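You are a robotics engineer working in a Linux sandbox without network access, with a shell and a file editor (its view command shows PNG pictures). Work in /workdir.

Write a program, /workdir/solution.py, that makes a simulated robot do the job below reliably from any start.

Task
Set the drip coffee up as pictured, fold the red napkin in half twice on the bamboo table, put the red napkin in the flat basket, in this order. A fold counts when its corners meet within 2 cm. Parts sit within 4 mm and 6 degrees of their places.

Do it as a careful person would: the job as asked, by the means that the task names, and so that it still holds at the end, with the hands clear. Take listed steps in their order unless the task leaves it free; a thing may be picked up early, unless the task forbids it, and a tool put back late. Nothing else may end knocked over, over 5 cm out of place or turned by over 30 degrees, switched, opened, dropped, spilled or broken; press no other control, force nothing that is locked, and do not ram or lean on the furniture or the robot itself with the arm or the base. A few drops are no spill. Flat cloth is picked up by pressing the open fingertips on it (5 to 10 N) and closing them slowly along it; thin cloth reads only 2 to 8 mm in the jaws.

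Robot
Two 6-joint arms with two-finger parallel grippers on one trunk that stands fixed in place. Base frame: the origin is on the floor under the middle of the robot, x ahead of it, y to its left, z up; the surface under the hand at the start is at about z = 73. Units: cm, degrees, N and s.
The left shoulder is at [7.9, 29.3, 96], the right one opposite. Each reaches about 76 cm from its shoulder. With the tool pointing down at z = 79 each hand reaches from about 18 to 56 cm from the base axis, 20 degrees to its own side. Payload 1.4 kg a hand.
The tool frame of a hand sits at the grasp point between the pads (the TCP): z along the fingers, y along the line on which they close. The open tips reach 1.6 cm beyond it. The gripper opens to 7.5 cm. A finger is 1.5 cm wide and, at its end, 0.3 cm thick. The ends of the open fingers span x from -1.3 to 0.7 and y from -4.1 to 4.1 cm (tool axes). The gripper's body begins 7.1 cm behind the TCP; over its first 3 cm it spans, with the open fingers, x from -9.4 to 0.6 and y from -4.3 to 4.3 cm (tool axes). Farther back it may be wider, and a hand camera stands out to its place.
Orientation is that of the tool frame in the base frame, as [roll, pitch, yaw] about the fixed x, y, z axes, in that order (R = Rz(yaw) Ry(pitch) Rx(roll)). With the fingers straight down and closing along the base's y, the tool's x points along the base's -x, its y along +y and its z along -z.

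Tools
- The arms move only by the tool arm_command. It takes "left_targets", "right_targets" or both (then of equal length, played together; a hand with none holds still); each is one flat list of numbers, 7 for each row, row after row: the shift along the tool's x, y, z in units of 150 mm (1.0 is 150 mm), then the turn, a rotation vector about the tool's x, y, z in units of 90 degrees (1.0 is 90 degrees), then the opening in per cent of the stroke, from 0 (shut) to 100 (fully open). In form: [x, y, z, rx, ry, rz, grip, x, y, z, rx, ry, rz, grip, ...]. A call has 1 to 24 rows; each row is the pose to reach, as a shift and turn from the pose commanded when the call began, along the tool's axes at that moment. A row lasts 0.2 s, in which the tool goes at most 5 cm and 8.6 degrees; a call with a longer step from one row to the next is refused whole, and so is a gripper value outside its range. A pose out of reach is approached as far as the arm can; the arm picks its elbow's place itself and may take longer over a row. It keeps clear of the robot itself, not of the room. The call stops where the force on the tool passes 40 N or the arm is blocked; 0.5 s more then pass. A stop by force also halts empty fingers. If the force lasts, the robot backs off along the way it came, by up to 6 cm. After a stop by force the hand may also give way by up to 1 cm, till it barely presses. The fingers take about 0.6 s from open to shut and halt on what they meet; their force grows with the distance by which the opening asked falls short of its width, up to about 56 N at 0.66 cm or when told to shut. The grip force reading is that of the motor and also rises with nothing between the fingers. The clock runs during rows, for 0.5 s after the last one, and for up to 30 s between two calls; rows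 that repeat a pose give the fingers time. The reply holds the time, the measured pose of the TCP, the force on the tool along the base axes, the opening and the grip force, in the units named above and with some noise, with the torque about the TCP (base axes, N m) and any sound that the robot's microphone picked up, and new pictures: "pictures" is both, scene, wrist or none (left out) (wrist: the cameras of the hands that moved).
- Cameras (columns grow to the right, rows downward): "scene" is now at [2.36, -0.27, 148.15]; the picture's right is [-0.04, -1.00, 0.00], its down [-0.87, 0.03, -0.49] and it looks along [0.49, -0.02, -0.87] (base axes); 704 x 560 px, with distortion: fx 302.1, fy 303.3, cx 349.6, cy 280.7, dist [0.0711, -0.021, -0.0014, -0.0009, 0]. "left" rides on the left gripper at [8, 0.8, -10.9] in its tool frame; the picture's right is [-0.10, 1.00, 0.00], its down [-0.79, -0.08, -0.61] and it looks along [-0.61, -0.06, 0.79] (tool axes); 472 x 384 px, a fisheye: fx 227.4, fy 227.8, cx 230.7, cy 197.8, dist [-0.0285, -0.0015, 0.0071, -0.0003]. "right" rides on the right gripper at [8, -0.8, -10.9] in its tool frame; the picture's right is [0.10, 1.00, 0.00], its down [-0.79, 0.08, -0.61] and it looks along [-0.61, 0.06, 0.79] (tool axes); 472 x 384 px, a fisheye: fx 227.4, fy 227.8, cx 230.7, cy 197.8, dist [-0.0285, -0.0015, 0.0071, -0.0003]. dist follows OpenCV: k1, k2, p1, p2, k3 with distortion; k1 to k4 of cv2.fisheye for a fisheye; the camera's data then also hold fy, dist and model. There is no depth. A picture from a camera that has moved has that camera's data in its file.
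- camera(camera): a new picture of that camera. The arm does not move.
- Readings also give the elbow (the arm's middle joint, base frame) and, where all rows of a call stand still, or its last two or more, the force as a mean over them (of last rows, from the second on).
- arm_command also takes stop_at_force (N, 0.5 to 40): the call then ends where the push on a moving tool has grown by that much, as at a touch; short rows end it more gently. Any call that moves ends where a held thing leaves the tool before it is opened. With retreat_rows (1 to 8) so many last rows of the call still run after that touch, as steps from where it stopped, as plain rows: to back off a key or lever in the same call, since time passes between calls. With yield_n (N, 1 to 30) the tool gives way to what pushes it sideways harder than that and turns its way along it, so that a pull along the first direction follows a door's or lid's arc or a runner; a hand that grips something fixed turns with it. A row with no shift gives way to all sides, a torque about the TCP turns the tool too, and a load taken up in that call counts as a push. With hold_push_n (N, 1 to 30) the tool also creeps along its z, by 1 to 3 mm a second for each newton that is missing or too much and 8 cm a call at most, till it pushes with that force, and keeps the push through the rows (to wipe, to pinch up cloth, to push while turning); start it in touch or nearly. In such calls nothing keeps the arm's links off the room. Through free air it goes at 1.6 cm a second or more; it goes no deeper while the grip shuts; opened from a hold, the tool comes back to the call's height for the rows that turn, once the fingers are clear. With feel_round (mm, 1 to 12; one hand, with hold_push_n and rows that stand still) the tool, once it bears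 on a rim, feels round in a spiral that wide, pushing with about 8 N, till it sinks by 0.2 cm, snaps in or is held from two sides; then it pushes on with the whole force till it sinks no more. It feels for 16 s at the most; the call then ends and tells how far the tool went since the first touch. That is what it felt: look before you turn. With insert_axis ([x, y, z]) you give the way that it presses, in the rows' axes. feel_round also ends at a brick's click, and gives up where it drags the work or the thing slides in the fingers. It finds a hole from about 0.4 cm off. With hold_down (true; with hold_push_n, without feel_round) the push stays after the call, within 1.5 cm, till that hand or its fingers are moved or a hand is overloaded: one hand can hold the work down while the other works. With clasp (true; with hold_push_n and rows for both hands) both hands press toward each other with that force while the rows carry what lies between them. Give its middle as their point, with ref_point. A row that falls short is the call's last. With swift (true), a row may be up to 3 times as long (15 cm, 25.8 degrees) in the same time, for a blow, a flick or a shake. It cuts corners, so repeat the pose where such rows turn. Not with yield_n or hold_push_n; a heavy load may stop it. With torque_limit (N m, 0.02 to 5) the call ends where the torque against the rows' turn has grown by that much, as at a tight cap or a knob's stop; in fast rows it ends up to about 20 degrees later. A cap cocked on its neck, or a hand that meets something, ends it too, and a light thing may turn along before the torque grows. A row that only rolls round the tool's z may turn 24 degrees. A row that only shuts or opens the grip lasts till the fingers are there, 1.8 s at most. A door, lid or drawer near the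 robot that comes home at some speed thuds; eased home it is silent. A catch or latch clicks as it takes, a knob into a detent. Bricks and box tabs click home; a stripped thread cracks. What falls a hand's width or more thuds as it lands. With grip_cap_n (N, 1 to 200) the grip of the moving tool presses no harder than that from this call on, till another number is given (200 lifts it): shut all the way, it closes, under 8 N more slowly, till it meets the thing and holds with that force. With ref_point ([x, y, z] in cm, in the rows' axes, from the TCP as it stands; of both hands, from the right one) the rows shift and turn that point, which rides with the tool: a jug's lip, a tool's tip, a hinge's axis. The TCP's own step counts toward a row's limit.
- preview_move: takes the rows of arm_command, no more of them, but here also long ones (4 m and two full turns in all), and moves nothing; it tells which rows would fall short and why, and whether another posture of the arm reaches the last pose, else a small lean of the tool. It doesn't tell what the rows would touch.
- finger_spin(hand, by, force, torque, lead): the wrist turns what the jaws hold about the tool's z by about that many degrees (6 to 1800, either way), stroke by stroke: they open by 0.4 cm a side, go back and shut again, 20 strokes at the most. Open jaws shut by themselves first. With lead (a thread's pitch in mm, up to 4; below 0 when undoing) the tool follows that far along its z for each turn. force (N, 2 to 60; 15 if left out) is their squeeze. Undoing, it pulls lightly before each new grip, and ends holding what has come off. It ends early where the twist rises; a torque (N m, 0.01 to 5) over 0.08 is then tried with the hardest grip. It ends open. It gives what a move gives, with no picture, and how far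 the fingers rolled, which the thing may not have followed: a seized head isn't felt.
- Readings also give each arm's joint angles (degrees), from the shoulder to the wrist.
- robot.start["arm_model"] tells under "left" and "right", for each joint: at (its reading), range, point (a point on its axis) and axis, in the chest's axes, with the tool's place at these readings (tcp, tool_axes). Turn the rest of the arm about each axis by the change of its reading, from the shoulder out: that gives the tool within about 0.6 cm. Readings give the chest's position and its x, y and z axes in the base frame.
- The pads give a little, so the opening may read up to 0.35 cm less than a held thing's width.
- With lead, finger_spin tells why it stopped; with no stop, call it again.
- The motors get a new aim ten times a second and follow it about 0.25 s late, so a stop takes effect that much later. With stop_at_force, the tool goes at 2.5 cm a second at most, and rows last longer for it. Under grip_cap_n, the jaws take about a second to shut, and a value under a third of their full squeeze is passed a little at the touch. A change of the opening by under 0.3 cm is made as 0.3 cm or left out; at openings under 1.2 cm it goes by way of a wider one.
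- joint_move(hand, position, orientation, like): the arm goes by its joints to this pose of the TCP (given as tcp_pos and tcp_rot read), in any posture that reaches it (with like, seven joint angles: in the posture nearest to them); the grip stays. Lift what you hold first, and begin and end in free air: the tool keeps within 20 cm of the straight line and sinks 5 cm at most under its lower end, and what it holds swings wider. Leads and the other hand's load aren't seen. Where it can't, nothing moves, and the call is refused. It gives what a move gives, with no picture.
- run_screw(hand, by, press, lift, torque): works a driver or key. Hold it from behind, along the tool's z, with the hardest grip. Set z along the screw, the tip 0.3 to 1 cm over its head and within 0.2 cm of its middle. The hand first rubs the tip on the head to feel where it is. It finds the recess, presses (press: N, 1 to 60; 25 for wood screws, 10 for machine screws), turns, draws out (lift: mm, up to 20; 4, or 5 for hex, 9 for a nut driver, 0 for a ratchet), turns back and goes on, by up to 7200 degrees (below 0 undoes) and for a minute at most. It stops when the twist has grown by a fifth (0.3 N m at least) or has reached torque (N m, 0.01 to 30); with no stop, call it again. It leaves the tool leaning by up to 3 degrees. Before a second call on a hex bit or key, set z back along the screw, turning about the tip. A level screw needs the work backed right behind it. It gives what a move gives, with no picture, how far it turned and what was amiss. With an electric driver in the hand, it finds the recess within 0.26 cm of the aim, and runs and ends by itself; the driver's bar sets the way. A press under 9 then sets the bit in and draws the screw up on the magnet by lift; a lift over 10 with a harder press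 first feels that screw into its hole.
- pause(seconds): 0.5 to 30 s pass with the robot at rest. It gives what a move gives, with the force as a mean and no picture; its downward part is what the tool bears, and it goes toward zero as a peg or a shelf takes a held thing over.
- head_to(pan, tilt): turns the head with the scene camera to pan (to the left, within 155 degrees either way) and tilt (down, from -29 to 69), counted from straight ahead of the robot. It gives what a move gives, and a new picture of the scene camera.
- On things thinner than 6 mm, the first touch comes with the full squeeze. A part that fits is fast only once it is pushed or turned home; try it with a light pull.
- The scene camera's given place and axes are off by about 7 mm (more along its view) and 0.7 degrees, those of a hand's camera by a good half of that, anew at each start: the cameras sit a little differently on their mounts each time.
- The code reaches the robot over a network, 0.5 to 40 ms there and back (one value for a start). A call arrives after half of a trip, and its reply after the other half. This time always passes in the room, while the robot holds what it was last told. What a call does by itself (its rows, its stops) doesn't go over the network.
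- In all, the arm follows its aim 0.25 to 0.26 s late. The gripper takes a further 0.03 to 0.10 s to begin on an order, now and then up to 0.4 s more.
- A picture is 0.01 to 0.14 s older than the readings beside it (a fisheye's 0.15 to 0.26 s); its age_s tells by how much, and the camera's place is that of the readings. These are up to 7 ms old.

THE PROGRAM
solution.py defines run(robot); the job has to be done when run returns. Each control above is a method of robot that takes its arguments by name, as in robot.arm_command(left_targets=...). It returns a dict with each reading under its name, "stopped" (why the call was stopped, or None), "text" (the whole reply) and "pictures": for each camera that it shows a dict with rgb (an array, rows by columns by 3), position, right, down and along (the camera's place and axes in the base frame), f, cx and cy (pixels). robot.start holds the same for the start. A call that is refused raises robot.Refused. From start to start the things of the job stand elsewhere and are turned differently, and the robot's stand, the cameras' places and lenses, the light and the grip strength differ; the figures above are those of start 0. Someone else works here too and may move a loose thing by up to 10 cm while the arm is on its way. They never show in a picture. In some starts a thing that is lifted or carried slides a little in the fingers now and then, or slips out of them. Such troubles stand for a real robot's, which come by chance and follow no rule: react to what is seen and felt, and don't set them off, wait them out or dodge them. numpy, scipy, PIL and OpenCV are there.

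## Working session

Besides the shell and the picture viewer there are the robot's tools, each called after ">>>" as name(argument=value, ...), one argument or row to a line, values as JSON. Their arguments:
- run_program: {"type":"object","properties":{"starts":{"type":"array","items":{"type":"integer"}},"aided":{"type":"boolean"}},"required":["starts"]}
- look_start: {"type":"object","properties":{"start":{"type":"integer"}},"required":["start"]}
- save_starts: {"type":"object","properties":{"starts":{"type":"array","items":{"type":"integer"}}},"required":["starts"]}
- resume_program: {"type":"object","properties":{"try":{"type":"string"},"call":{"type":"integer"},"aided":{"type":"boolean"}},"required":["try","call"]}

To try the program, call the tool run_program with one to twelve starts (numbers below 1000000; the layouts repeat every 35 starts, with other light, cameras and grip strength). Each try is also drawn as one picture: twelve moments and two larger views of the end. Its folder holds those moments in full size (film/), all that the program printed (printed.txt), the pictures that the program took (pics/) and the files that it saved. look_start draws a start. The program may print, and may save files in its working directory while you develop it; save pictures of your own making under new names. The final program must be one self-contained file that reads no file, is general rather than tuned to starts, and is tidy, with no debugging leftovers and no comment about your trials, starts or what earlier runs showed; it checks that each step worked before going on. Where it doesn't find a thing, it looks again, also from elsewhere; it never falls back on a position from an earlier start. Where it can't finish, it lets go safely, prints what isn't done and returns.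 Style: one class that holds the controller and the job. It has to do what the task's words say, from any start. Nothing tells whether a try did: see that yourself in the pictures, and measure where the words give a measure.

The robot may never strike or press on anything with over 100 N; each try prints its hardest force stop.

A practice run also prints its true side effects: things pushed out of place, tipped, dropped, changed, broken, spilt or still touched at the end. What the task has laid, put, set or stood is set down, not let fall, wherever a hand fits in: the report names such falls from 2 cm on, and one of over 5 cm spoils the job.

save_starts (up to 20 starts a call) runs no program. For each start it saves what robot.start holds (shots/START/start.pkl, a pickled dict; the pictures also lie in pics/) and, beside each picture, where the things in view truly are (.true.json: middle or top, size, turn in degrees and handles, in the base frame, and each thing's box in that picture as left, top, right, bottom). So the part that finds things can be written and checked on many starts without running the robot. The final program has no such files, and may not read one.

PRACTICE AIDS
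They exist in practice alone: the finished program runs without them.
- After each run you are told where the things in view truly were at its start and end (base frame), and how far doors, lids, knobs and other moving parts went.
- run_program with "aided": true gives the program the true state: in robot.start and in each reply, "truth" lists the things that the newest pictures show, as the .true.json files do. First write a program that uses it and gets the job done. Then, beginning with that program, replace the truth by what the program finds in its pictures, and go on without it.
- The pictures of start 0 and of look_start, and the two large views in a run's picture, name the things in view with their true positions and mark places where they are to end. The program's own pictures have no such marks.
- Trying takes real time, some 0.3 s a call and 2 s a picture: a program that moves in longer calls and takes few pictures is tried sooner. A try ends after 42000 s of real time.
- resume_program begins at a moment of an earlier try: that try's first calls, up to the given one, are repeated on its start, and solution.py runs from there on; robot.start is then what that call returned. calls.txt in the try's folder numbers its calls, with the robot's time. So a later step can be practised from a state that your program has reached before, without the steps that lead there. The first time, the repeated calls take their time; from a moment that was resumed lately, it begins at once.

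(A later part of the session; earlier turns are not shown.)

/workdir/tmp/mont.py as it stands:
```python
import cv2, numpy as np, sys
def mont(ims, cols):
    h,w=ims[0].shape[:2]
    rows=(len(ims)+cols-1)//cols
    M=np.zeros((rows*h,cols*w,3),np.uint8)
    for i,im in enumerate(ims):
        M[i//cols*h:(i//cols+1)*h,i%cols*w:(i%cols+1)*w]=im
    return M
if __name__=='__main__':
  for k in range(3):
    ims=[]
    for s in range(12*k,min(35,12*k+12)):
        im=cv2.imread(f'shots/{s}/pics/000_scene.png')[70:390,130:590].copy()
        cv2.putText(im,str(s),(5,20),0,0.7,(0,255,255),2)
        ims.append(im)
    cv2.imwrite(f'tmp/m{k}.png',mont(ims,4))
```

```bash
cd /workdir && cat src/50_class.py src/60_coffee.py
```

```text
# ---------------------------------------------------------------- the controller and the job

# The filter's blocks of six numbers, each with its mean and standard deviation at the start. A joint's
# error is an offset, a sag under its load, a lag behind its last motion, and a play that any move renews.
ARM_ERRORS = {'offset': ([0] * 6, [1.5, 1.5, 1.5, 2, 2, 3]),
              'sag': ([0, 0.03, 0.1, 0.8, 0.8, 0], [0, 0.12, 0.25, 0.7, 0.7, 0.2]),
              'lag': ([0.12, 0.03, 0.03, 0, 0.05, 0.05], [0.06, 0.05, 0.06, 0.06, 0.07, 0.05]),
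              'play': ([0] * 6, [0.07, 0.08, 0.1, 0.2, 0.25, 0.15]),
              'mount': ([0] * 6, [0.25, 0.25, 0.45, 0.4, 0.4, 0.4])}
BLOCKS = {'scene': ([0] * 6, [0.7, 0.7, 1.0, 0.7, 0.7, 0.7]), 'glance': ([0] * 6, [0.08] * 6),
          **{(hand, kind): prior for hand in SIDE for kind, prior in ARM_ERRORS.items()},
          **{name: ([0] * 6, [0] * 6) for name in (*RINGS, 'napkin')}}
SLOT = {key: slice(6 * i, 6 * i + 6) for i, key in enumerate(BLOCKS)}
# The share of a thing's edges that a picture has to show for it to count as seen.
SEEN = {'server': 0.6, 'phin': 0.5, 'lid': 0.55, 'tea': 0.5, 'press': 0.5, 'pot': 0.45, 'tumbler': 0.4,
        'basket': 0.45, 'napkin': 0.55}
# The score that a search's find has to reach.
FOUND = {'server': 0.5, 'phin': 0.35, 'lid': 0.45, 'tea': 0.18, 'press': 0.38, 'pot': 0.25, 'tumbler': 0.24, 'basket': 0.38}


class Job:
    """A step that can't be done raises RuntimeError; the job then lets go, looks again and tries anew."""

    def __init__(self, robot):
        self.robot, self.reading = robot, robot.start
        self.x = np.concatenate([mean for mean, _ in BLOCKS.values()]).astype(float)
        self.spread = np.diag(np.concatenate([sigma for _, sigma in BLOCKS.values()]) ** 2)
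        self.anchor, self.holder, self.fixtures, self.missed = {}, {}, {'table': shift(z=TABLE)}, set()
        self.aim = {hand: self.read(hand) for hand in SIDE}
        self.gap = {hand: self.reading[hand + '_finger_gap'] for hand in SIDE}
        self.q = {hand: joints(hand, self.read(hand)) for hand in SIDE}
        self.loads = {hand: joint_loads(hand, self.q[hand]) for hand in SIDE}
        self.sense = {hand: np.zeros(6) for hand in SIDE}
        self.mount = {hand: invert(self.read(hand)) @ camera_pose(robot.start['pictures'][hand]) for hand in SIDE}
        self.pictures, self.seen, self.placed, self.adrift = {}, set(), [], set()

    # ------------------------------------------------------------ the belief

    def read(self, hand):
        roll, pitch, yaw = self.reading[hand + '_tcp_rot']
        return shift(*self.reading[hand + '_tcp_pos']) @ turn(2, yaw) @ turn(1, pitch) @ turn(0, roll)

    def joint_errors(self, hand, x, loads):
        offset, sag, lag, play = (x[SLOT[hand, kind]] for kind in ('offset', 'sag', 'lag', 'play'))
        return offset + sag * loads - lag * self.sense[hand] + play

    def tool(self, hand, x=None):
        """Where the hand truly is."""
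        x = self.x if x is None else x
        return links(hand, self.q[hand] + self.joint_errors(hand, x, self.loads[hand]))[-1]

    def tools(self):
        return {hand: self.tool(hand) for hand in SIDE}

    def reading_for(self, hand, pose):
        """What the hand reads when it truly is at pose."""
        q = joints(hand, pose)
        return links(hand, q - self.joint_errors(hand, self.x, joint_loads(hand, q)))[-1]

    def eye(self, camera, x=None):
        x = self.x if x is None else x
        if camera == 'scene':
            return self.pictures['scene']['pose'] @ twist(x[SLOT['scene']] + x[SLOT['glance']])
        return self.tool(camera, x) @ self.mount[camera] @ twist(x[SLOT[camera, 'mount']])

    def pose(self, name, x=None):
        x = self.x if x is None else x
        local = self.anchor[name] @ twist(x[SLOT[name]])
        return self.tool(self.holder[name], x) @ local if self.holder.get(name) else local

    def poses(self):
        return {**self.fixtures, **{name: self.pose(name) for name in self.anchor}}

    def columns(self, *owners):
        """The filter's entries that belong to these things, hands or cameras."""
        owners += ('glance',) * ('scene' in owners) + tuple(self.holder.get(owner) for owner in owners)
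        return [i for key, slot in SLOT.items() if (key if isinstance(key, str) else key[0]) in owners
                for i in range(slot.start, slot.stop)]

    def learn(self, miss, *owners):
        """Updates the filter with the knowledge that miss(x) is a standard normal error."""
        prior = self.x
        for _ in range(3):
            value, slope = derive(miss, self.x, self.columns(*owners))
            gain = np.linalg.solve(slope @ self.spread @ slope.T + np.eye(len(value)), slope @ self.spread).T
            before, self.x = self.x, prior - gain @ (value - slope @ (self.x - prior))
            if abs(self.x - before).max() < 0.3:
                break
        rest = np.eye(len(prior)) - gain @ slope
        self.spread = rest @ self.spread @ rest.T + gain @ gain.T

    def forget(self, key, kept, sigma):
        """Keeps only a share of what is known of a block, and adds new doubt."""
        slot, kept = SLOT[key], np.broadcast_to(kept, 6)
        self.x[slot] *= kept
        self.spread[slot] *= kept[:, None]
        self.spread[:, slot] *= kept
        self.spread[slot, slot] += np.diag(np.square(sigma))

    def put(self, name, pose, sigma):
        self.anchor[name], self.holder[name] = pose, None
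        self.forget(name, 0, sigma)

    def loosen(self, name, slide, angle):
        """Allows for a thing's having moved: over its support, or between the pads."""
        if self.holder[name]:
            lever = invert(self.anchor[name]) @ shift(*PAD)
            slope = derive(lambda v: untwist(lever @ twist(v) @ invert(lever)), np.zeros(6), range(6))[1]
            slope *= [slide, 0.005, slide, angle / 10, angle, angle / 10]
            self.spread[SLOT[name], SLOT[name]] += slope @ slope.T
        elif self.pose(name)[2, 3] > TABLE + 0.6:
            self.forget(name, 1, [slide / 2, slide / 2, slide / 2, angle, angle, 0])
        else:
            self.forget(name, 1, [slide, slide, 0, 0, 0, angle])

    def hand_over(self, name, holder):
        """Lets a thing ride with a hand from now on, or with none."""
        def local(x):
            return (invert(self.tool(holder, x)) if holder else np.eye(4)) @ self.pose(name, x)

        anchor, change = local(self.x), np.eye(len(self.x))
        change[SLOT[name]] = derive(lambda x: untwist(invert(anchor) @ local(x)), self.x, self.columns(name, holder))[1]
        self.spread = change @ self.spread @ change.T
        self.x[SLOT[name]] = 0
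        self.anchor[name], self.holder[name] = anchor, holder

    def note(self, reply):
        self.reading = reply
        for hand in SIDE:
            q = joints(hand, self.read(hand))
            moved, self.q[hand] = q - self.q[hand], q
            if abs(moved).max() > 0.12:
                self.loads[hand] = joint_loads(hand, q)
                self.sense[hand] = np.clip(self.sense[hand] + moved / 0.2, -1, 1)
                kept = np.exp(-abs(moved) / 1.0 - 0.1)
                self.forget((hand, 'play'), kept, np.sqrt(1 - kept ** 2) * ARM_ERRORS['play'][1])
                self.forget((hand, 'offset'), 1, np.full(6, 0.015 * np.sqrt(abs(moved).max())))
                for name in (name for name, holder in self.holder.items() if holder == hand):
                    self.loosen(name, 0.02 + 0.003 * abs(moved).max(), 0.2 + 0.03 * abs(moved).max())

    # ------------------------------------------------------------ looking

    def develop(self, camera, picture):
        picture = self.pictures[camera] = dict(picture, planes=colour_planes(picture['rgb']))
        if camera == 'scene':
            picture.update(pose=camera_pose(picture), clear=np.ones(picture['planes'].shape[:2], np.float32))
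            self.forget('glance', 0, BLOCKS['glance'][1])
        else:
            tool = invert(self.eye(camera)) @ self.tool(camera)
            picture['clear'] = hand_mask(picture, tool, self.reading[camera + '_finger_gap'])
        picture['tint'] = table_tint(picture)
        return picture

    def register(self, picture, relative, edges_at, enough, *owners):
        """Fits edges whose pose in the camera's frame is relative(x), and learns from them if enough are found."""
        guess = relative(self.x)
        slope = derive(lambda x: untwist(invert(guess) @ relative(x)), self.x, self.columns(*owners))[1]
        pose, share, evidence = fit_edges(picture, guess, slope @ self.spread @ slope.T, edges_at)
        if share >= enough:
            self.learn(lambda x: evidence[0] @ untwist(invert(pose) @ relative(x)) - evidence[1], *owners)
        return share >= enough

    def see_fingers(self, hand, picture):
        """Learns from the fingers' outline how the camera sits on the hand."""
        picture = dict(picture, planes=colour_planes(picture['rgb']), clear=np.ones(picture['rgb'].shape[:2], 'f4'))
        edges = finger_edges(self.reading[hand + '_finger_gap'])
        return self.register(picture, lambda x: invert(self.mount[hand] @ twist(x[SLOT[hand, 'mount']])),
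                             lambda _: edges, 0.6, hand)

    def see(self, camera, name):
        """Looks for a thing in a camera's last picture: True if seen, False if it isn't there, None if unsure."""
        picture, eye, poses = self.pictures[camera], self.eye(camera), self.poses()

        def edges_at(pose):
            edges = unhidden_edges(name, {**poses, name: eye @ pose}, eye[:3, 3])
            if len(edges) == 0:
                return edges
            return edges[sample(picture['clear'], project(picture, carry(pose, edges[:, :3]))) > 0.9]

        def relative(x):
            return invert(self.eye(camera, x)) @ self.pose(name, x)

        guess = relative(self.x)
        shown, whole = len(edges_at(guess)), len(thing_edges(name, invert(guess)[:3, 3]))
        if shown < max(10, 0.3 * whole):
            return None
        if self.register(picture, relative, edges_at, SEEN[name], camera, name):
            return True
        if name in self.placed or shown < 0.6 * whole and not self.holder[name]:
            return None
        spread = self.spread.copy()
        self.loosen(name, 0.8, 6)
        if self.register(picture, relative, edges_at, SEEN[name] + 0.1, camera, name):
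            return True
        self.spread = spread
        return False

    def observe(self, camera, picture):
        """Updates the belief from a picture, and returns the things that it showed."""
        self.develop(camera, picture)
        results = {name: self.see(camera, name) for name in SEEN if name in self.anchor}
        self.seen = {name for name, result in results.items() if result}
        self.missed = self.missed - self.seen | {name for name, result in results.items() if result is False}
        return self.seen

    def survey(self):
        """Parks the hands and finds with the scene camera what is not where it was thought to be."""
        for pan, tilt, aside in ((-6, 58, 0), (-14, 62, 5), (4, 54, 8)):
            for hand in sorted(SIDE, key=lambda hand: self.read(hand)[0, 3]):
                self.park(hand, aside)
            self.note(self.robot.head_to(pan=pan, tilt=tilt))
            seen = self.observe('scene', self.reading['pictures']['scene'])
            lost = [name for name in FOUND if name not in seen and name not in self.placed and not self.holder.get(name)]
            for name in list(lost):
                others = {other: self.pose(other) for other in self.anchor if other not in lost}
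                for score, pose in find_on_table(self.pictures['scene'], self.eye('scene'), name):
                    middle = np.append(carry(pose, [0, 0, 0.6]), 1.0)
                    if score > FOUND[name] and all(distance(middle, *other) > 0 for other in others.items()):
                        self.put(name, pose, [1, 1, 0.02, 0.1, 0.1, 3])
                        self.see('scene', name)
                        self.missed.discard(name)
                        lost.remove(name)
                        break
            if not lost:
                return
        raise RuntimeError('not found: ' + ', '.join(lost))

    # ------------------------------------------------------------ moving

    def play(self, rows, look=False, **options):
        """Sends rows of (commanded pose, opening in cm) for one or both hands; tells whether all of them ran."""
        count = len(next(iter(rows.values())))
        for first in range(0, count, 24):
            targets = {}
            for hand, line in rows.items():
                back = invert(self.aim[hand])
                targets[hand + '_targets'] = [
                    float(value) for pose, gap in line[first:first + 24]
                    for value in (*untwist(back @ pose) / np.repeat([15, 90], 3), np.clip(100 * gap / STROKE, 0, 100))]
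            last = first + 24 >= count
            self.note(self.robot.arm_command(pictures='wrist' if look and last else 'none', **targets, **options))
            cut = self.reading['stopped'] or 'out of reach' in self.reading['text']
            for hand, line in rows.items():
                self.aim[hand], self.gap[hand] = line[first:first + 24][-1]
                if cut or 'hold_push_n' in options:
                    self.aim[hand] = self.read(hand)
                    self.adrift.add(hand)
            for name, holder in self.holder.items():
                if holder and self.gap[holder] == 0 and not self.holds(holder, name):
                    self.hand_over(name, None)
                    self.put(name, shift(*self.pose(name)[:2, 3], TABLE), [2, 2, 0.02, 0.1, 0.1, 3])
                    self.missed.add(name)
                    raise RuntimeError(f'the {name} slipped out of the fingers')
            if cut:
                return False
        for hand in rows if look else []:
            self.observe(hand, self.reading['pictures'][hand])
        return True

    def settle(self, hand):
        """Makes the commanded pose known again after a call that left it unknown. For free air only."""
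        if hand in self.adrift:
            self.aim[hand] = self.read(hand)
            with contextlib.suppress(self.robot.Refused):
                self.note(self.robot.joint_move(hand=hand, position=self.reading[hand + '_tcp_pos'],
                                                orientation=self.reading[hand + '_tcp_rot'],
                                                like=self.reading[hand + '_joint angles']))
                self.adrift.discard(hand)

    def glide(self, ways, gap=None, speed=3.0, look=False, rest=0, **options):
        """Moves hands together through commanded poses, easing into and out of each."""
        rows = {hand: [] for hand in ways}
        for leg in range(len(next(iter(ways.values())))):
            ends = {hand: ([self.aim[hand]] + way)[leg:leg + 2] for hand, way in ways.items()}
            if all(abs(a - b).max() < 1e-3 for a, b in ends.values()):
                continue
            cruise = max(steps_between(a, b, speed, 2.7 * speed) for a, b in ends.values())
            pace = np.minimum(1, (np.minimum(np.arange(cruise + 2), np.arange(cruise + 2)[::-1]) + 1) / 3)
            pace = pace if cruise > 1 else np.ones(1)
            for hand, (a, b) in ends.items():
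                rows[hand] += [blend(a, b, share) for share in np.cumsum(pace) / pace.sum()]
        for hand, line in rows.items():
            line += [ways[hand][-1]] * max(rest, 2 * look, len(line) == 0)
        return self.play({hand: [(pose, self.gap[hand] if gap is None else gap) for pose in line]
                          for hand, line in rows.items()}, look, **options)

    def go(self, hand, *poses, **options):
        """Moves a hand through true poses."""
        return self.glide({hand: [self.reading_for(hand, pose) for pose in poses]}, **options)

    def nudge(self, hand, pose, wiggle=0.0, **options):
        """Corrects a hand by what it lacks of a true pose nearby, so that friction is made up for.

        The command never lies more than a light push under the hand. A wiggle circles round it on the way.
        """
        wanted = self.reading_for(hand, pose)
        lead = untwist(invert(wanted) @ self.aim[hand] @ invert(self.tool(hand)) @ pose)
        lead *= np.repeat([min(1, 1.0 / (norm(lead[:3]) + 1e-9)), min(1, 1.0 / (norm(lead[3:]) + 1e-9))], 3)
        aim = wanted @ twist(lead)
        aim[2, 3] = max(aim[2, 3], self.read(hand)[2, 3] - 1.1)
        if wiggle:
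            phases = np.linspace(0, np.pi, 22)
            way = [shift(*wiggle * np.sin(a) ** 0.5 * turn(2, np.degrees(6 * a))[:2, 0]) @ aim for a in phases[:-1]]
            return self.play({hand: [(pose, self.gap[hand]) for pose in way + [aim] * 3]}, **options)
        return self.glide({hand: [aim]}, **{'speed': 0.7, **options})

    def load(self, hand):
        for name, holder in self.holder.items():
            if holder == hand:
                return name, invert(self.tool(hand)) @ self.pose(name)
        return None

    def travel(self, hand, goal, spared=(), **options):
        """Takes a hand to a true pose, over whatever stands between."""
        gap = max(self.reading[hand + '_finger_gap'], options.get('gap') or 0)
        way, _ = plan_route(hand, self.tools(), goal, gap, self.poses(), spared, self.load(hand))
        if hand in self.adrift or options.get('gap', STROKE) < gap - 0.1:
            self.go(hand, way.pop(0))
            self.settle(hand)
        if not self.go(hand, *way, **options):
            raise RuntimeError('the arm did not get to where it was sent')

    def park(self, hand, aside=0):
        """Takes a hand out of the scene camera's way; what it holds stays upright."""
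        goal = tool_pose([22 - aside / 2, -(41 + aside) * SIDE[hand], 100], -20 * SIDE[hand])
        if self.load(hand):
            lean = np.degrees(np.arccos(-self.tool(hand)[2, 2]))
            goal = tool_pose([28, -(50 + aside) * SIDE[hand], 93], -40 * SIDE[hand], lean)
        if norm((self.tool(hand) - goal)[:3, 3]) > 3.5:
            self.travel(hand, goal)

    def fingers(self, hand, gap, rows=3, **options):
        line = [(self.aim[hand], value) for value in np.linspace(self.reading[hand + '_finger_gap'], gap, rows + 1)[1:]]
        return self.play({hand: line + line[-1:] * 2}, **options)

    # ------------------------------------------------------------ the coffee

    def off_seat(self, name):
        """A part's distance from its place, level and in height, and its tilt."""
        miss = invert(seat(name, self.poses())) @ self.pose(name)
        return norm(miss[:2, 3]), miss[2, 3], np.degrees(np.arccos(min(miss[2, 2], 1)))

    def between_pads(self, hand, name, x):
        held = invert(self.tool(hand, x)) @ self.pose(name, x)
        return np.array([carry(held, [0, 0, GRIPS[name][1] + 1])[1] / 0.06, held[1, 2] / np.radians(0.7)])

    def holds(self, hand, name):
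        return abs(self.reading[hand + '_finger_gap'] - GRIPS[name][0]) < 0.7

    def withdraw(self, hand, rise, **options):
        """Draws a hand back from a thing: upward, and along the fingers where they lean."""
        start = self.tool(hand)
        back = -start[:3, 2] * [1, 1, 0]
        self.go(hand, shift(*(back * rise * 0.7)) @ shift(z=rise) @ start, speed=1.5, **options)

    def take(self, name, hand, yaw, lean):
        """Grips a part and lifts it a little."""
        def grip(rise=0.0):
            return shift(z=rise) @ grip_pose(name, self.pose(name)[:3, 3], yaw, lean)

        self.park('left' if hand == 'right' else 'right')
        above = HEIGHTS[name] - GRIPS[name][1] + 3
        planned = self.pose(name)[:3, 3]
        self.travel(hand, grip(above), gap=opening(name), look=True)
        if name in self.missed or norm(self.pose(name)[:3, 3] - planned) > 1.5:
            raise RuntimeError(f'the {name} has been moved')
        self.go(hand, grip(above), grip(0.3), speed=1.5, look=True)
        for _ in range(5):
            if name not in self.missed and (abs(grip() - self.tool(hand))[:3, 3] < [0.2, 0.2, 0.3]).all():
                break
            self.nudge(hand, grip(), look=True)
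        if name in self.missed or norm((grip() - self.tool(hand))[:3, 3]) > 0.7:
            raise RuntimeError(f'the {name} is not between the fingers')
        self.fingers(hand, GRIPS[name][0] + 0.5, 2, grip_cap_n=GRIP_FORCE)
        self.fingers(hand, 0, 1, grip_cap_n=GRIP_FORCE)
        if not self.holds(hand, name):
            raise RuntimeError(f'the fingers missed the {name}')
        self.forget(name, 1, [0.15, 0.15, 0.03, 1.5, 1.5, 0])
        self.learn(lambda x: self.between_pads(hand, name, x), hand, name)
        self.hand_over(name, hand)
        self.go(hand, shift(z=2) @ self.tool(hand), speed=1.0, look=True)

    def holding_at(self, hand, foot, yaw):
        """The hand's pose that has the held part upright at foot."""
        back = invert(self.load(hand)[1])
        return shift(*foot) @ turn(2, yaw + 90 - heading(back[:2, 1])) @ back

    def let_go(self, name, hand, rest):
        """Opens the fingers on a part that should come to rest at the given pose, and looks at it."""
        self.fingers(hand, GRIPS[name][0] + 0.5, 3)
        self.put(name, rest, [0.12, 0.12, 0.1, 1.5, 1.5, 0])
        self.fingers(hand, min(GRIPS[name][0] + 1.3, STROKE), 2, look=True)
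        self.withdraw(hand, HEIGHTS[name] - GRIPS[name][1] + 2, look=True)

    def set_down(self, name, hand, yaw):
        """Brings the held part over its place, lowers it in and lets go."""
        depth = STACKING[name][2]

        def over(rise):
            return self.holding_at(hand, seat(name, self.poses())[:3, 3] + [0, 0, rise], yaw)

        def step(rise, wiggle=0.0):
            for support in supports(name):
                self.loosen(support, 0.02 + wiggle / 5, 0.15)
            self.nudge(hand, over(rise), wiggle, look=True)
            return self.off_seat(name)[:2]

        self.travel(hand, over(depth + 2), supports(name), speed=2.0, look=True)
        if 'server' in self.missed:
            self.survey()
            self.travel(hand, over(depth + 2), supports(name), speed=2.0, look=True)
        level, height, _ = self.off_seat(name)
        for attempt in range(4):
            for _ in range(7):
                if level < 0.1 and height < depth + 1.0:
                    break
                level, height = step(max(depth + 0.6, height - 0.7))
            stalls = 0
            while height > (0.5 if name == 'press' else 0.15) and stalls < (1 if height < 0.3 else 4):
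                before = height
                level, height = step(max(height - 0.9, -0.2), 0.17 * max(stalls - 1 + attempt, 0) * (stalls > 0))
                stalls += height > before - 0.12
            if height < max(0.35, depth / 4):
                break
            level, height = step(depth + 1.2)
        else:
            raise RuntimeError(f'the {name} does not go into its place')
        self.let_go(name, hand, seat(name, self.poses()))

    def put_back(self, hand):
        """Stands a held part on a free spot of the table."""
        name = self.load(hand)[0]
        yaw, foot = heading(-self.tool(hand)[:2, 0]), self.origin
        self.travel(hand, self.holding_at(hand, foot + [0, 0, 1.5], yaw), speed=2.0, look=True)
        for _ in range(5):
            if self.pose(name)[2, 3] > foot[2] + 0.15:
                self.nudge(hand, self.holding_at(hand, foot, yaw), look=True)
        self.let_go(name, hand, shift(*self.pose(name)[:2, 3], foot[2]))

    def place(self, name):
        merit, hand, lean, yaw_up, yaw_down = plan_part(name, self.poses())
        if merit < 0:
            raise RuntimeError(f'there is no room to handle the {name}')
        self.origin = self.pose(name)[:3, 3]
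        self.take(name, hand, yaw_up, lean)
        self.set_down(name, hand, yaw_down)
        level, height, tilt = self.off_seat(name)
        if level > 0.3 or abs(height) > 0.35 or tilt > 4 or name in self.missed:
            raise RuntimeError(f'the {name} does not sit in its place')
        self.placed.append(name)
```

```bash
cd /workdir; cat tmp/sm.py tmp/tr.py tmp/ov2.py
```

```text
# sm.py RUN : one line per start: corner errors after fold 1, fold 2 (open, end), carry. relative to bottom corner 3, in the strip's frame
from rp import *
for d in sorted(glob.glob('/workdir/runs/'+sys.argv[1]+'*')):
    L=load(d.split('/')[-1]);o=open(d+'/out.txt').read();k=d.split('start')[-1]
    out=[];seen=set();f=lambda v:'%.1f,%.1f,%.1f'%tuple(v)
    for e in L:
        t=e['state']['truth'].get('red napkin');w=e['where']
        if not t or t['lies_open']>.9: continue
        C=np.array(t['own_corners']);tag=None
        if 'survey' in w and 'recover' not in w: tag=w.split('>')[0][:3]
        elif w.startswith('second') and 'open' in w and len(sys.argv)>2: tag='opn'
        if not tag or tag in seen: continue
        seen.add(tag);dist=norm(C[:,None]-C,axis=2)
        if t['lies_open']>.4: out.append('%s#%d 0:%s 1:%s'%(tag,e['i'],f(C[0]-C[3]),f(C[1]-C[2])))
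        else: out.append('%s#%d 0:%s 1:%s 2:%s MAX %.1f xy %.1f'%(tag,e['i'],*(f(c-C[3]) for c in C[:3]),dist.max(),norm(C[:,None,:2]-C[:,:2],axis=2).max()))
    print(k,' | '.join(out),o.split('\n')[-4][14:70] if 'Traceback' in o else '')
# tr.py run a b : true corners per picture
from rp import *
for run in sys.argv[3:]:
    L=load(run.replace('_','_start'));last=None;print(run)
    for e in L[int(sys.argv[1]):int(sys.argv[2])+1]:
        t=e['state']['truth'].get('red napkin')
        if e['n']==last: continue
        last=e['n'];C=np.array(t['own_corners'])-[0,0,73];j=job(e)
        print(' ',e['i'],e['where'].split('>')[-1][:5],*('%d:%.1f,%.1f,%.1f'%(i,*c) for i,c in enumerate(C)),'L %.1f,%.1f,%.1f'%tuple(carry(j.tool('left'),TIPS)-[0,0,73]),'R %.1f,%.1f,%.1f'%tuple(carry(j.tool('right'),TIPS)-[0,0,73]))
# ov2.py cols scale run:obs,obs ... 
from rp import *
ims=[];sc=float(sys.argv[2])
for spec in sys.argv[3:]:
  run,obs=spec.split(':');L=load(run.replace('_','_start'))
  for a in obs.split(','):
    e=L[int(a)];p=pic(e);im=p['rgb'][...,::-1]
    if e['cam']=='scene':
        u=project(p,carry(invert(camera_pose(p)),e['state']['truth']['red napkin']['centre']))
        im=cv2.resize(cv2.getRectSubPix(np.ascontiguousarray(im),(140,90),tuple(u)),(280,180),interpolation=cv2.INTER_CUBIC)
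    else: im=im[50:266,68:404][::-1,::-1];im=cv2.resize(im,(280,180),interpolation=cv2.INTER_AREA) if sc<=1 else im
    im=cv2.resize(im,(int(280*sc),int(180*sc)),interpolation=cv2.INTER_CUBIC);cv2.putText(im,run[4:]+':'+a+e['cam'][0],(3,14),0,.5,(0,0,0),2);ims.append(im)
cv2.imwrite('/workdir/tmp/a.png',mont(ims,int(sys.argv[1])))
```

```bash
cd /workdir/tmp && python sm.py 030 o; cat rp.py | head -40; python tr.py 20 200 030_471 | cut -c1-150
```

```text
426 sec#30 0:-0.7,-1.0,1.6 1:0.9,-1.0,0.6 | opn#52 0:-0.1,0.0,1.4 1:-4.1,-0.7,3.8 2:-4.1,-0.7,0.9 MAX 5.6 xy 4.2 | sur#59 0:0.2,0.7,0.6 1:0.3,0.0,0.4 2:-1.3,0.7,1.4 MAX 2.0 xy 1.7 
453  the arms did not get to where they were sent
461 sec#30 0:0.8,-2.0,1.8 1:1.9,0.0,0.4 | opn#52 0:1.2,-1.0,1.5 1:-3.7,-0.4,2.7 2:-3.6,-1.5,2.8 MAX 5.1 xy 4.9 | sur#59 0:1.1,-1.2,1.4 1:-2.0,0.2,3.2 2:-3.7,0.0,2.1 MAX 5.0 xy 4.9 
464 sec#30 0:0.0,-1.5,0.1 1:0.5,-0.4,0.2 | opn#53 0:0.3,-1.0,0.1 1:-3.5,0.4,2.5 2:-4.7,-0.8,1.8 MAX 5.3 xy 5.0 | sur#57 0:0.3,-1.0,0.1 1:-2.3,1.8,1.2 2:-2.8,1.3,1.0 MAX 4.0 xy 3.9 
467 sec#30 0:-0.3,-0.7,0.1 1:0.1,-1.2,0.2 the fingers did not catch the napkin
471 sec#30 0:0.1,-1.4,0.1 1:0.8,-0.1,0.2 | opn#54 0:-2.5,2.6,0.0 1:-3.2,1.9,2.7 2:-3.0,0.7,1.9 MAX 4.6 xy 3.7 | sur#61 0:-2.5,2.6,0.0 1:-0.1,3.7,0.0 2:-0.6,2.2,0.5 MAX 3.7 xy 3.7 
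478 sec#30 0:0.0,-1.4,0.2 1:0.5,-1.0,0.4 the fingers did not catch the napkin
import pickle,cv2,numpy as np,sys,glob,copy
sys.path.insert(0,'/workdir/tmp')
import core as c
from core import *
from mont import mont
from shapefit import drawfit,NM
np.set_printoptions(precision=2,suppress=True,linewidth=170)
def load(run):
    L=[];f=open(glob.glob('/workdir/runs/'+run+'/log.pkl')[0],'rb')
    while True:
        try: L.append(pickle.load(f))
        except Exception: break
    return L
def pic(e): return dict(e['pic'],rgb=cv2.imdecode(e['png'],1))
def job(e):
    j=Job.__new__(Job);j.__dict__.update(copy.deepcopy(e['state']));j.pictures={};return j
def show(j,cam,sc=2,names=None):
    p=j.pictures[cam];P={n:j.pose(n) for n in j.anchor}
    return drawfit(p,p['rgb'],j.eye(cam),P,sc,names)
def crop(j,cam,name,im,sc,half=110,z=3):
    u=project(j.pictures[cam],carry(invert(j.eye(cam))@j.pose(name),[0,0,z]))
    x,y=int(u[0]*sc),int(u[1]*sc);h=int(half*sc)
    im=cv2.copyMakeBorder(im,h,h,h,h,0);return im[max(y,0):max(y,0)+2*h,max(x,0):max(x,0)+2*h]
if __name__=='__main__':
    L=load(sys.argv[1]);name=sys.argv[2];ims=[];sc=float(sys.argv[3]);half=int(sys.argv[4])
    for a in sys.argv[5:]:
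        raw=a.endswith('r');e=L[int(a.rstrip('r'))];j=job(e);j.observe(e['cam'],pic(e))
        im=show(j,e['cam'],sc,['basket'] if raw else None)
        if raw: im=cv2.resize(pic(e)['rgb'][...,::-1],None,fx=sc,fy=sc,interpolation=cv2.INTER_CUBIC)
        if name!='all': im=crop(j,e['cam'],name,im,sc,half)
        im=np.ascontiguousarray(im);cv2.putText(im,a,(5,20),0,.7,(0,255,255),2);ims.append(im)
    cv2.imwrite('/workdir/tmp/a.png',mont(ims,max(1,min(len(ims),1400//ims[0].shape[1]))))
030_471
  20 lead 0:68.7,2.8,9.3 1:39.7,0.7,8.1 2:37.9,11.2,0.1 3:68.0,14.6,0.1 L 66.9,4.1,7.8 R 41.3,1.8,8.5
  22 lead 0:68.0,9.6,5.7 1:38.9,6.9,5.0 2:37.9,11.2,0.1 3:68.0,14.6,0.1 L 66.2,11.0,4.7 R 40.2,8.0,5.4
  24 lead 0:68.0,11.6,2.2 1:38.7,9.0,0.9 2:38.0,11.2,0.1 3:68.0,14.5,0.1 L 66.2,12.8,1.1 R 39.9,10.1,1.3
  26 open_ 0:68.2,14.1,0.3 1:39.1,11.0,0.3 2:38.3,11.1,0.1 3:68.1,15.4,0.1 L 66.5,15.1,0.6 R 38.2,11.1,1.4
  28 lead 0:68.2,14.0,0.2 1:39.1,11.0,0.3 2:38.3,11.1,0.1 3:68.1,15.4,0.1 L 66.2,14.6,7.8 R 38.8,11.5,7.6
  30 surve 0:68.2,14.0,0.2 1:39.1,11.0,0.3 2:38.3,11.1,0.1 3:68.1,15.4,0.1 L 22.0,41.0,25.4 R 21.9,-40.8,25.4
  31 trave 0:68.2,14.0,0.2 1:39.1,11.0,0.3 2:38.3,11.1,0.1 3:68.1,15.4,0.1 L 39.4,12.2,9.2 R 21.9,-40.8,25.4
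  32 pinch 0:68.2,14.0,0.2 1:39.1,11.0,0.3 2:38.3,11.1,0.1 3:68.1,15.4,0.1 L 39.5,11.7,4.8 R 21.9,-40.8,25.4
  33 pinch 0:68.2,14.0,0.2 1:39.1,11.0,0.3 2:38.3,11.1,0.1 3:68.1,15.4,0.1 L 39.5,11.1,1.6 R 21.9,-40.8,25.4
  34 press 0:68.2,14.0,0.2 1:39.1,12.0,0.6 2:38.2,11.1,0.1 3:68.1,15.4,0.1 L 39.1,10.9,-0.1 R 21.9,-40.8,25.4
  35 pinch 0:66.4,15.7,0.2 1:40.5,10.4,1.8 2:40.6,9.7,1.5 3:66.9,15.8,0.1 L 40.7,10.1,-0.1 R 21.9,-40.8,25.4
  36 pinch 0:65.3,17.4,0.1 1:39.2,10.8,2.6 2:39.3,10.1,2.3 3:66.6,15.8,0.1 L 39.5,10.6,0.8 R 21.9,-40.8,25.4
  37 trave 0:65.0,17.5,0.4 1:39.1,11.3,3.3 2:39.2,10.6,3.4 3:66.2,15.9,0.1 L 39.5,10.6,2.3 R 41.7,-2.4,9.3
  38 pinch 0:65.0,17.5,0.4 1:39.1,11.3,3.3 2:39.2,10.6,3.4 3:66.2,15.9,0.1 L 39.5,10.6,2.3 R 39.6,-0.3,4.8
  39 pinch 0:65.0,17.5,0.4 1:39.1,11.3,3.3 2:39.2,10.6,3.4 3:66.2,15.9,0.1 L 39.5,10.6,2.3 R 39.3,0.6,1.8
  40 press 0:65.0,17.5,0.4 1:39.1,11.3,3.3 2:39.2,10.6,3.4 3:66.2,15.9,0.1 L 39.5,10.6,2.3 R 39.1,1.0,0.0
  41 pinch 0:64.9,17.1,0.3 1:39.2,11.6,3.3 2:39.3,10.9,3.4 3:66.0,15.0,0.1 L 39.6,10.7,2.3 R 40.4,1.9,0.0
  42 pinch 0:64.2,16.8,0.2 1:39.2,11.6,3.3 2:39.3,10.9,3.4 3:65.4,14.5,0.1 L 39.6,10.7,2.3 R 39.6,1.5,0.4
  43 lead 0:53.6,15.5,0.3 1:38.1,11.0,11.8 2:38.2,10.3,12.0 3:54.8,13.6,0.1 L 38.6,10.2,11.1 R 41.3,0.5,11.2
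  45 lead 0:53.6,15.5,0.3 1:45.4,12.6,9.4 2:45.5,11.8,9.5 3:54.8,13.6,0.1 L 45.6,12.0,8.3 R 48.3,2.2,8.3
  47 lead 0:53.5,15.7,0.3 1:48.7,14.2,5.9 2:48.7,13.4,5.9 3:54.8,13.6,0.1 L 48.9,14.0,4.6 R 51.5,3.7,4.5
  49 lead 0:53.0,16.4,0.1 1:50.5,14.6,3.6 2:50.6,13.8,3.6 3:54.7,14.0,0.1 L 50.7,14.5,2.3 R 53.8,4.3,2.1
  51 lead 0:53.0,16.4,0.1 1:50.5,14.6,3.6 2:50.6,13.8,3.6 3:54.7,14.0,0.1 L 50.8,14.5,2.4 R 53.8,4.4,1.8
  52 lead 0:52.1,17.1,0.1 1:50.4,15.2,3.5 2:50.5,14.5,3.4 3:54.6,14.5,0.1 L 50.6,15.1,2.2 R 58.7,3.7,5.8
  53 lead 0:52.0,17.2,0.1 1:50.4,15.4,3.1 2:50.5,14.7,2.9 3:54.5,14.6,0.1 L 50.5,15.6,1.5 R 51.4,-8.8,14.1
  54 open_ 0:52.0,17.2,0.1 1:51.3,16.5,2.8 2:51.5,15.3,2.0 3:54.5,14.6,0.1 L 52.1,15.5,1.1 R 51.4,-8.8,14.2
  55 lead 0:52.0,17.2,0.1 1:54.6,18.1,0.1 2:54.0,16.4,0.8 3:54.5,14.6,0.1 L 54.6,16.1,1.7 R 51.4,-8.8,14.2
  56 lead 0:52.0,17.2,0.1 1:54.6,18.1,0.1 2:54.0,16.4,0.8 3:54.5,14.6,0.1 L 54.4,16.2,3.2 R 51.4,-8.8,14.2
  57 lead 0:52.0,17.2,0.1 1:54.6,18.1,0.1 2:54.0,16.4,0.8 3:54.5,14.6,0.1 L 52.3,16.2,3.2 R 51.4,-8.8,14.2
  58 lead 0:52.0,17.2,0.1 1:54.6,18.1,0.1 2:54.0,16.4,0.8 3:54.5,14.6,0.1 L 52.5,15.8,1.3 R 51.4,-8.8,14.2
  59 lead 0:52.0,17.2,0.1 1:54.5,18.3,0.1 2:54.1,16.8,0.5 3:54.5,14.6,0.1 L 56.7,16.4,1.1 R 51.4,-8.8,14.2
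  60 lead 0:52.0,17.2,0.1 1:54.4,18.3,0.1 2:53.9,16.8,0.6 3:54.5,14.6,0.1 L 56.7,16.6,6.8 R 51.4,-8.8,14.2
  61 surve 0:52.0,17.2,0.1 1:54.4,18.3,0.1 2:53.9,16.8,0.6 3:54.5,14.6,0.1 L 21.8,40.9,25.4 R 21.8,-40.9,25.3
```

```bash
cd /workdir/tmp && python ov2.py 4 1.25 030_471:28,30,37,61 030_464:28,30,53,57 030_426:28,30,52,59; sed -n '/^ARM_BALLS/,/^def body_room/p' ../src/10_geom.py
```

```text
ARM_BALLS = np.array([[1, 0, 0, 22, 6.5], [2, 2, 0, 5, 7.5], [2, 11, 0, 6, 5.5], [2, 19, 0, 6, 5.3], [3, 1, 0, 0.5, 5.2],
                      [4, 0, 0, 6, 4.3], [4, 0, 0, 0, 4], [6, -4.4, 0, -15, 3.8], [6, -2, 0, -1.5, 2.2],
                      *([6, x, y, -7.5, 2.8] for x in (-2, -7) for y in (-3.5, 0, 3.5)),
                      [6, 9, 0, -12.4, 2.4], [6, 4, 0, -13, 1.5]])


def room_between(poses):
    """How far the two arms keep apart."""
    on, places, radii = ARM_BALLS[:, 0].astype(int), ARM_BALLS[:, 1:4], ARM_BALLS[:, 4]
    chains = (np.array(links(hand, joints(hand, poses[hand])))[on, :3] for hand in SIDE)
    left, right = (np.einsum('nij,nj->ni', chain[..., :3], places) + chain[..., 3] for chain in chains)
    return (norm(left[:, None] - right, axis=2) - radii[:, None] - radii).min()


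def body_room(hand, q):
```

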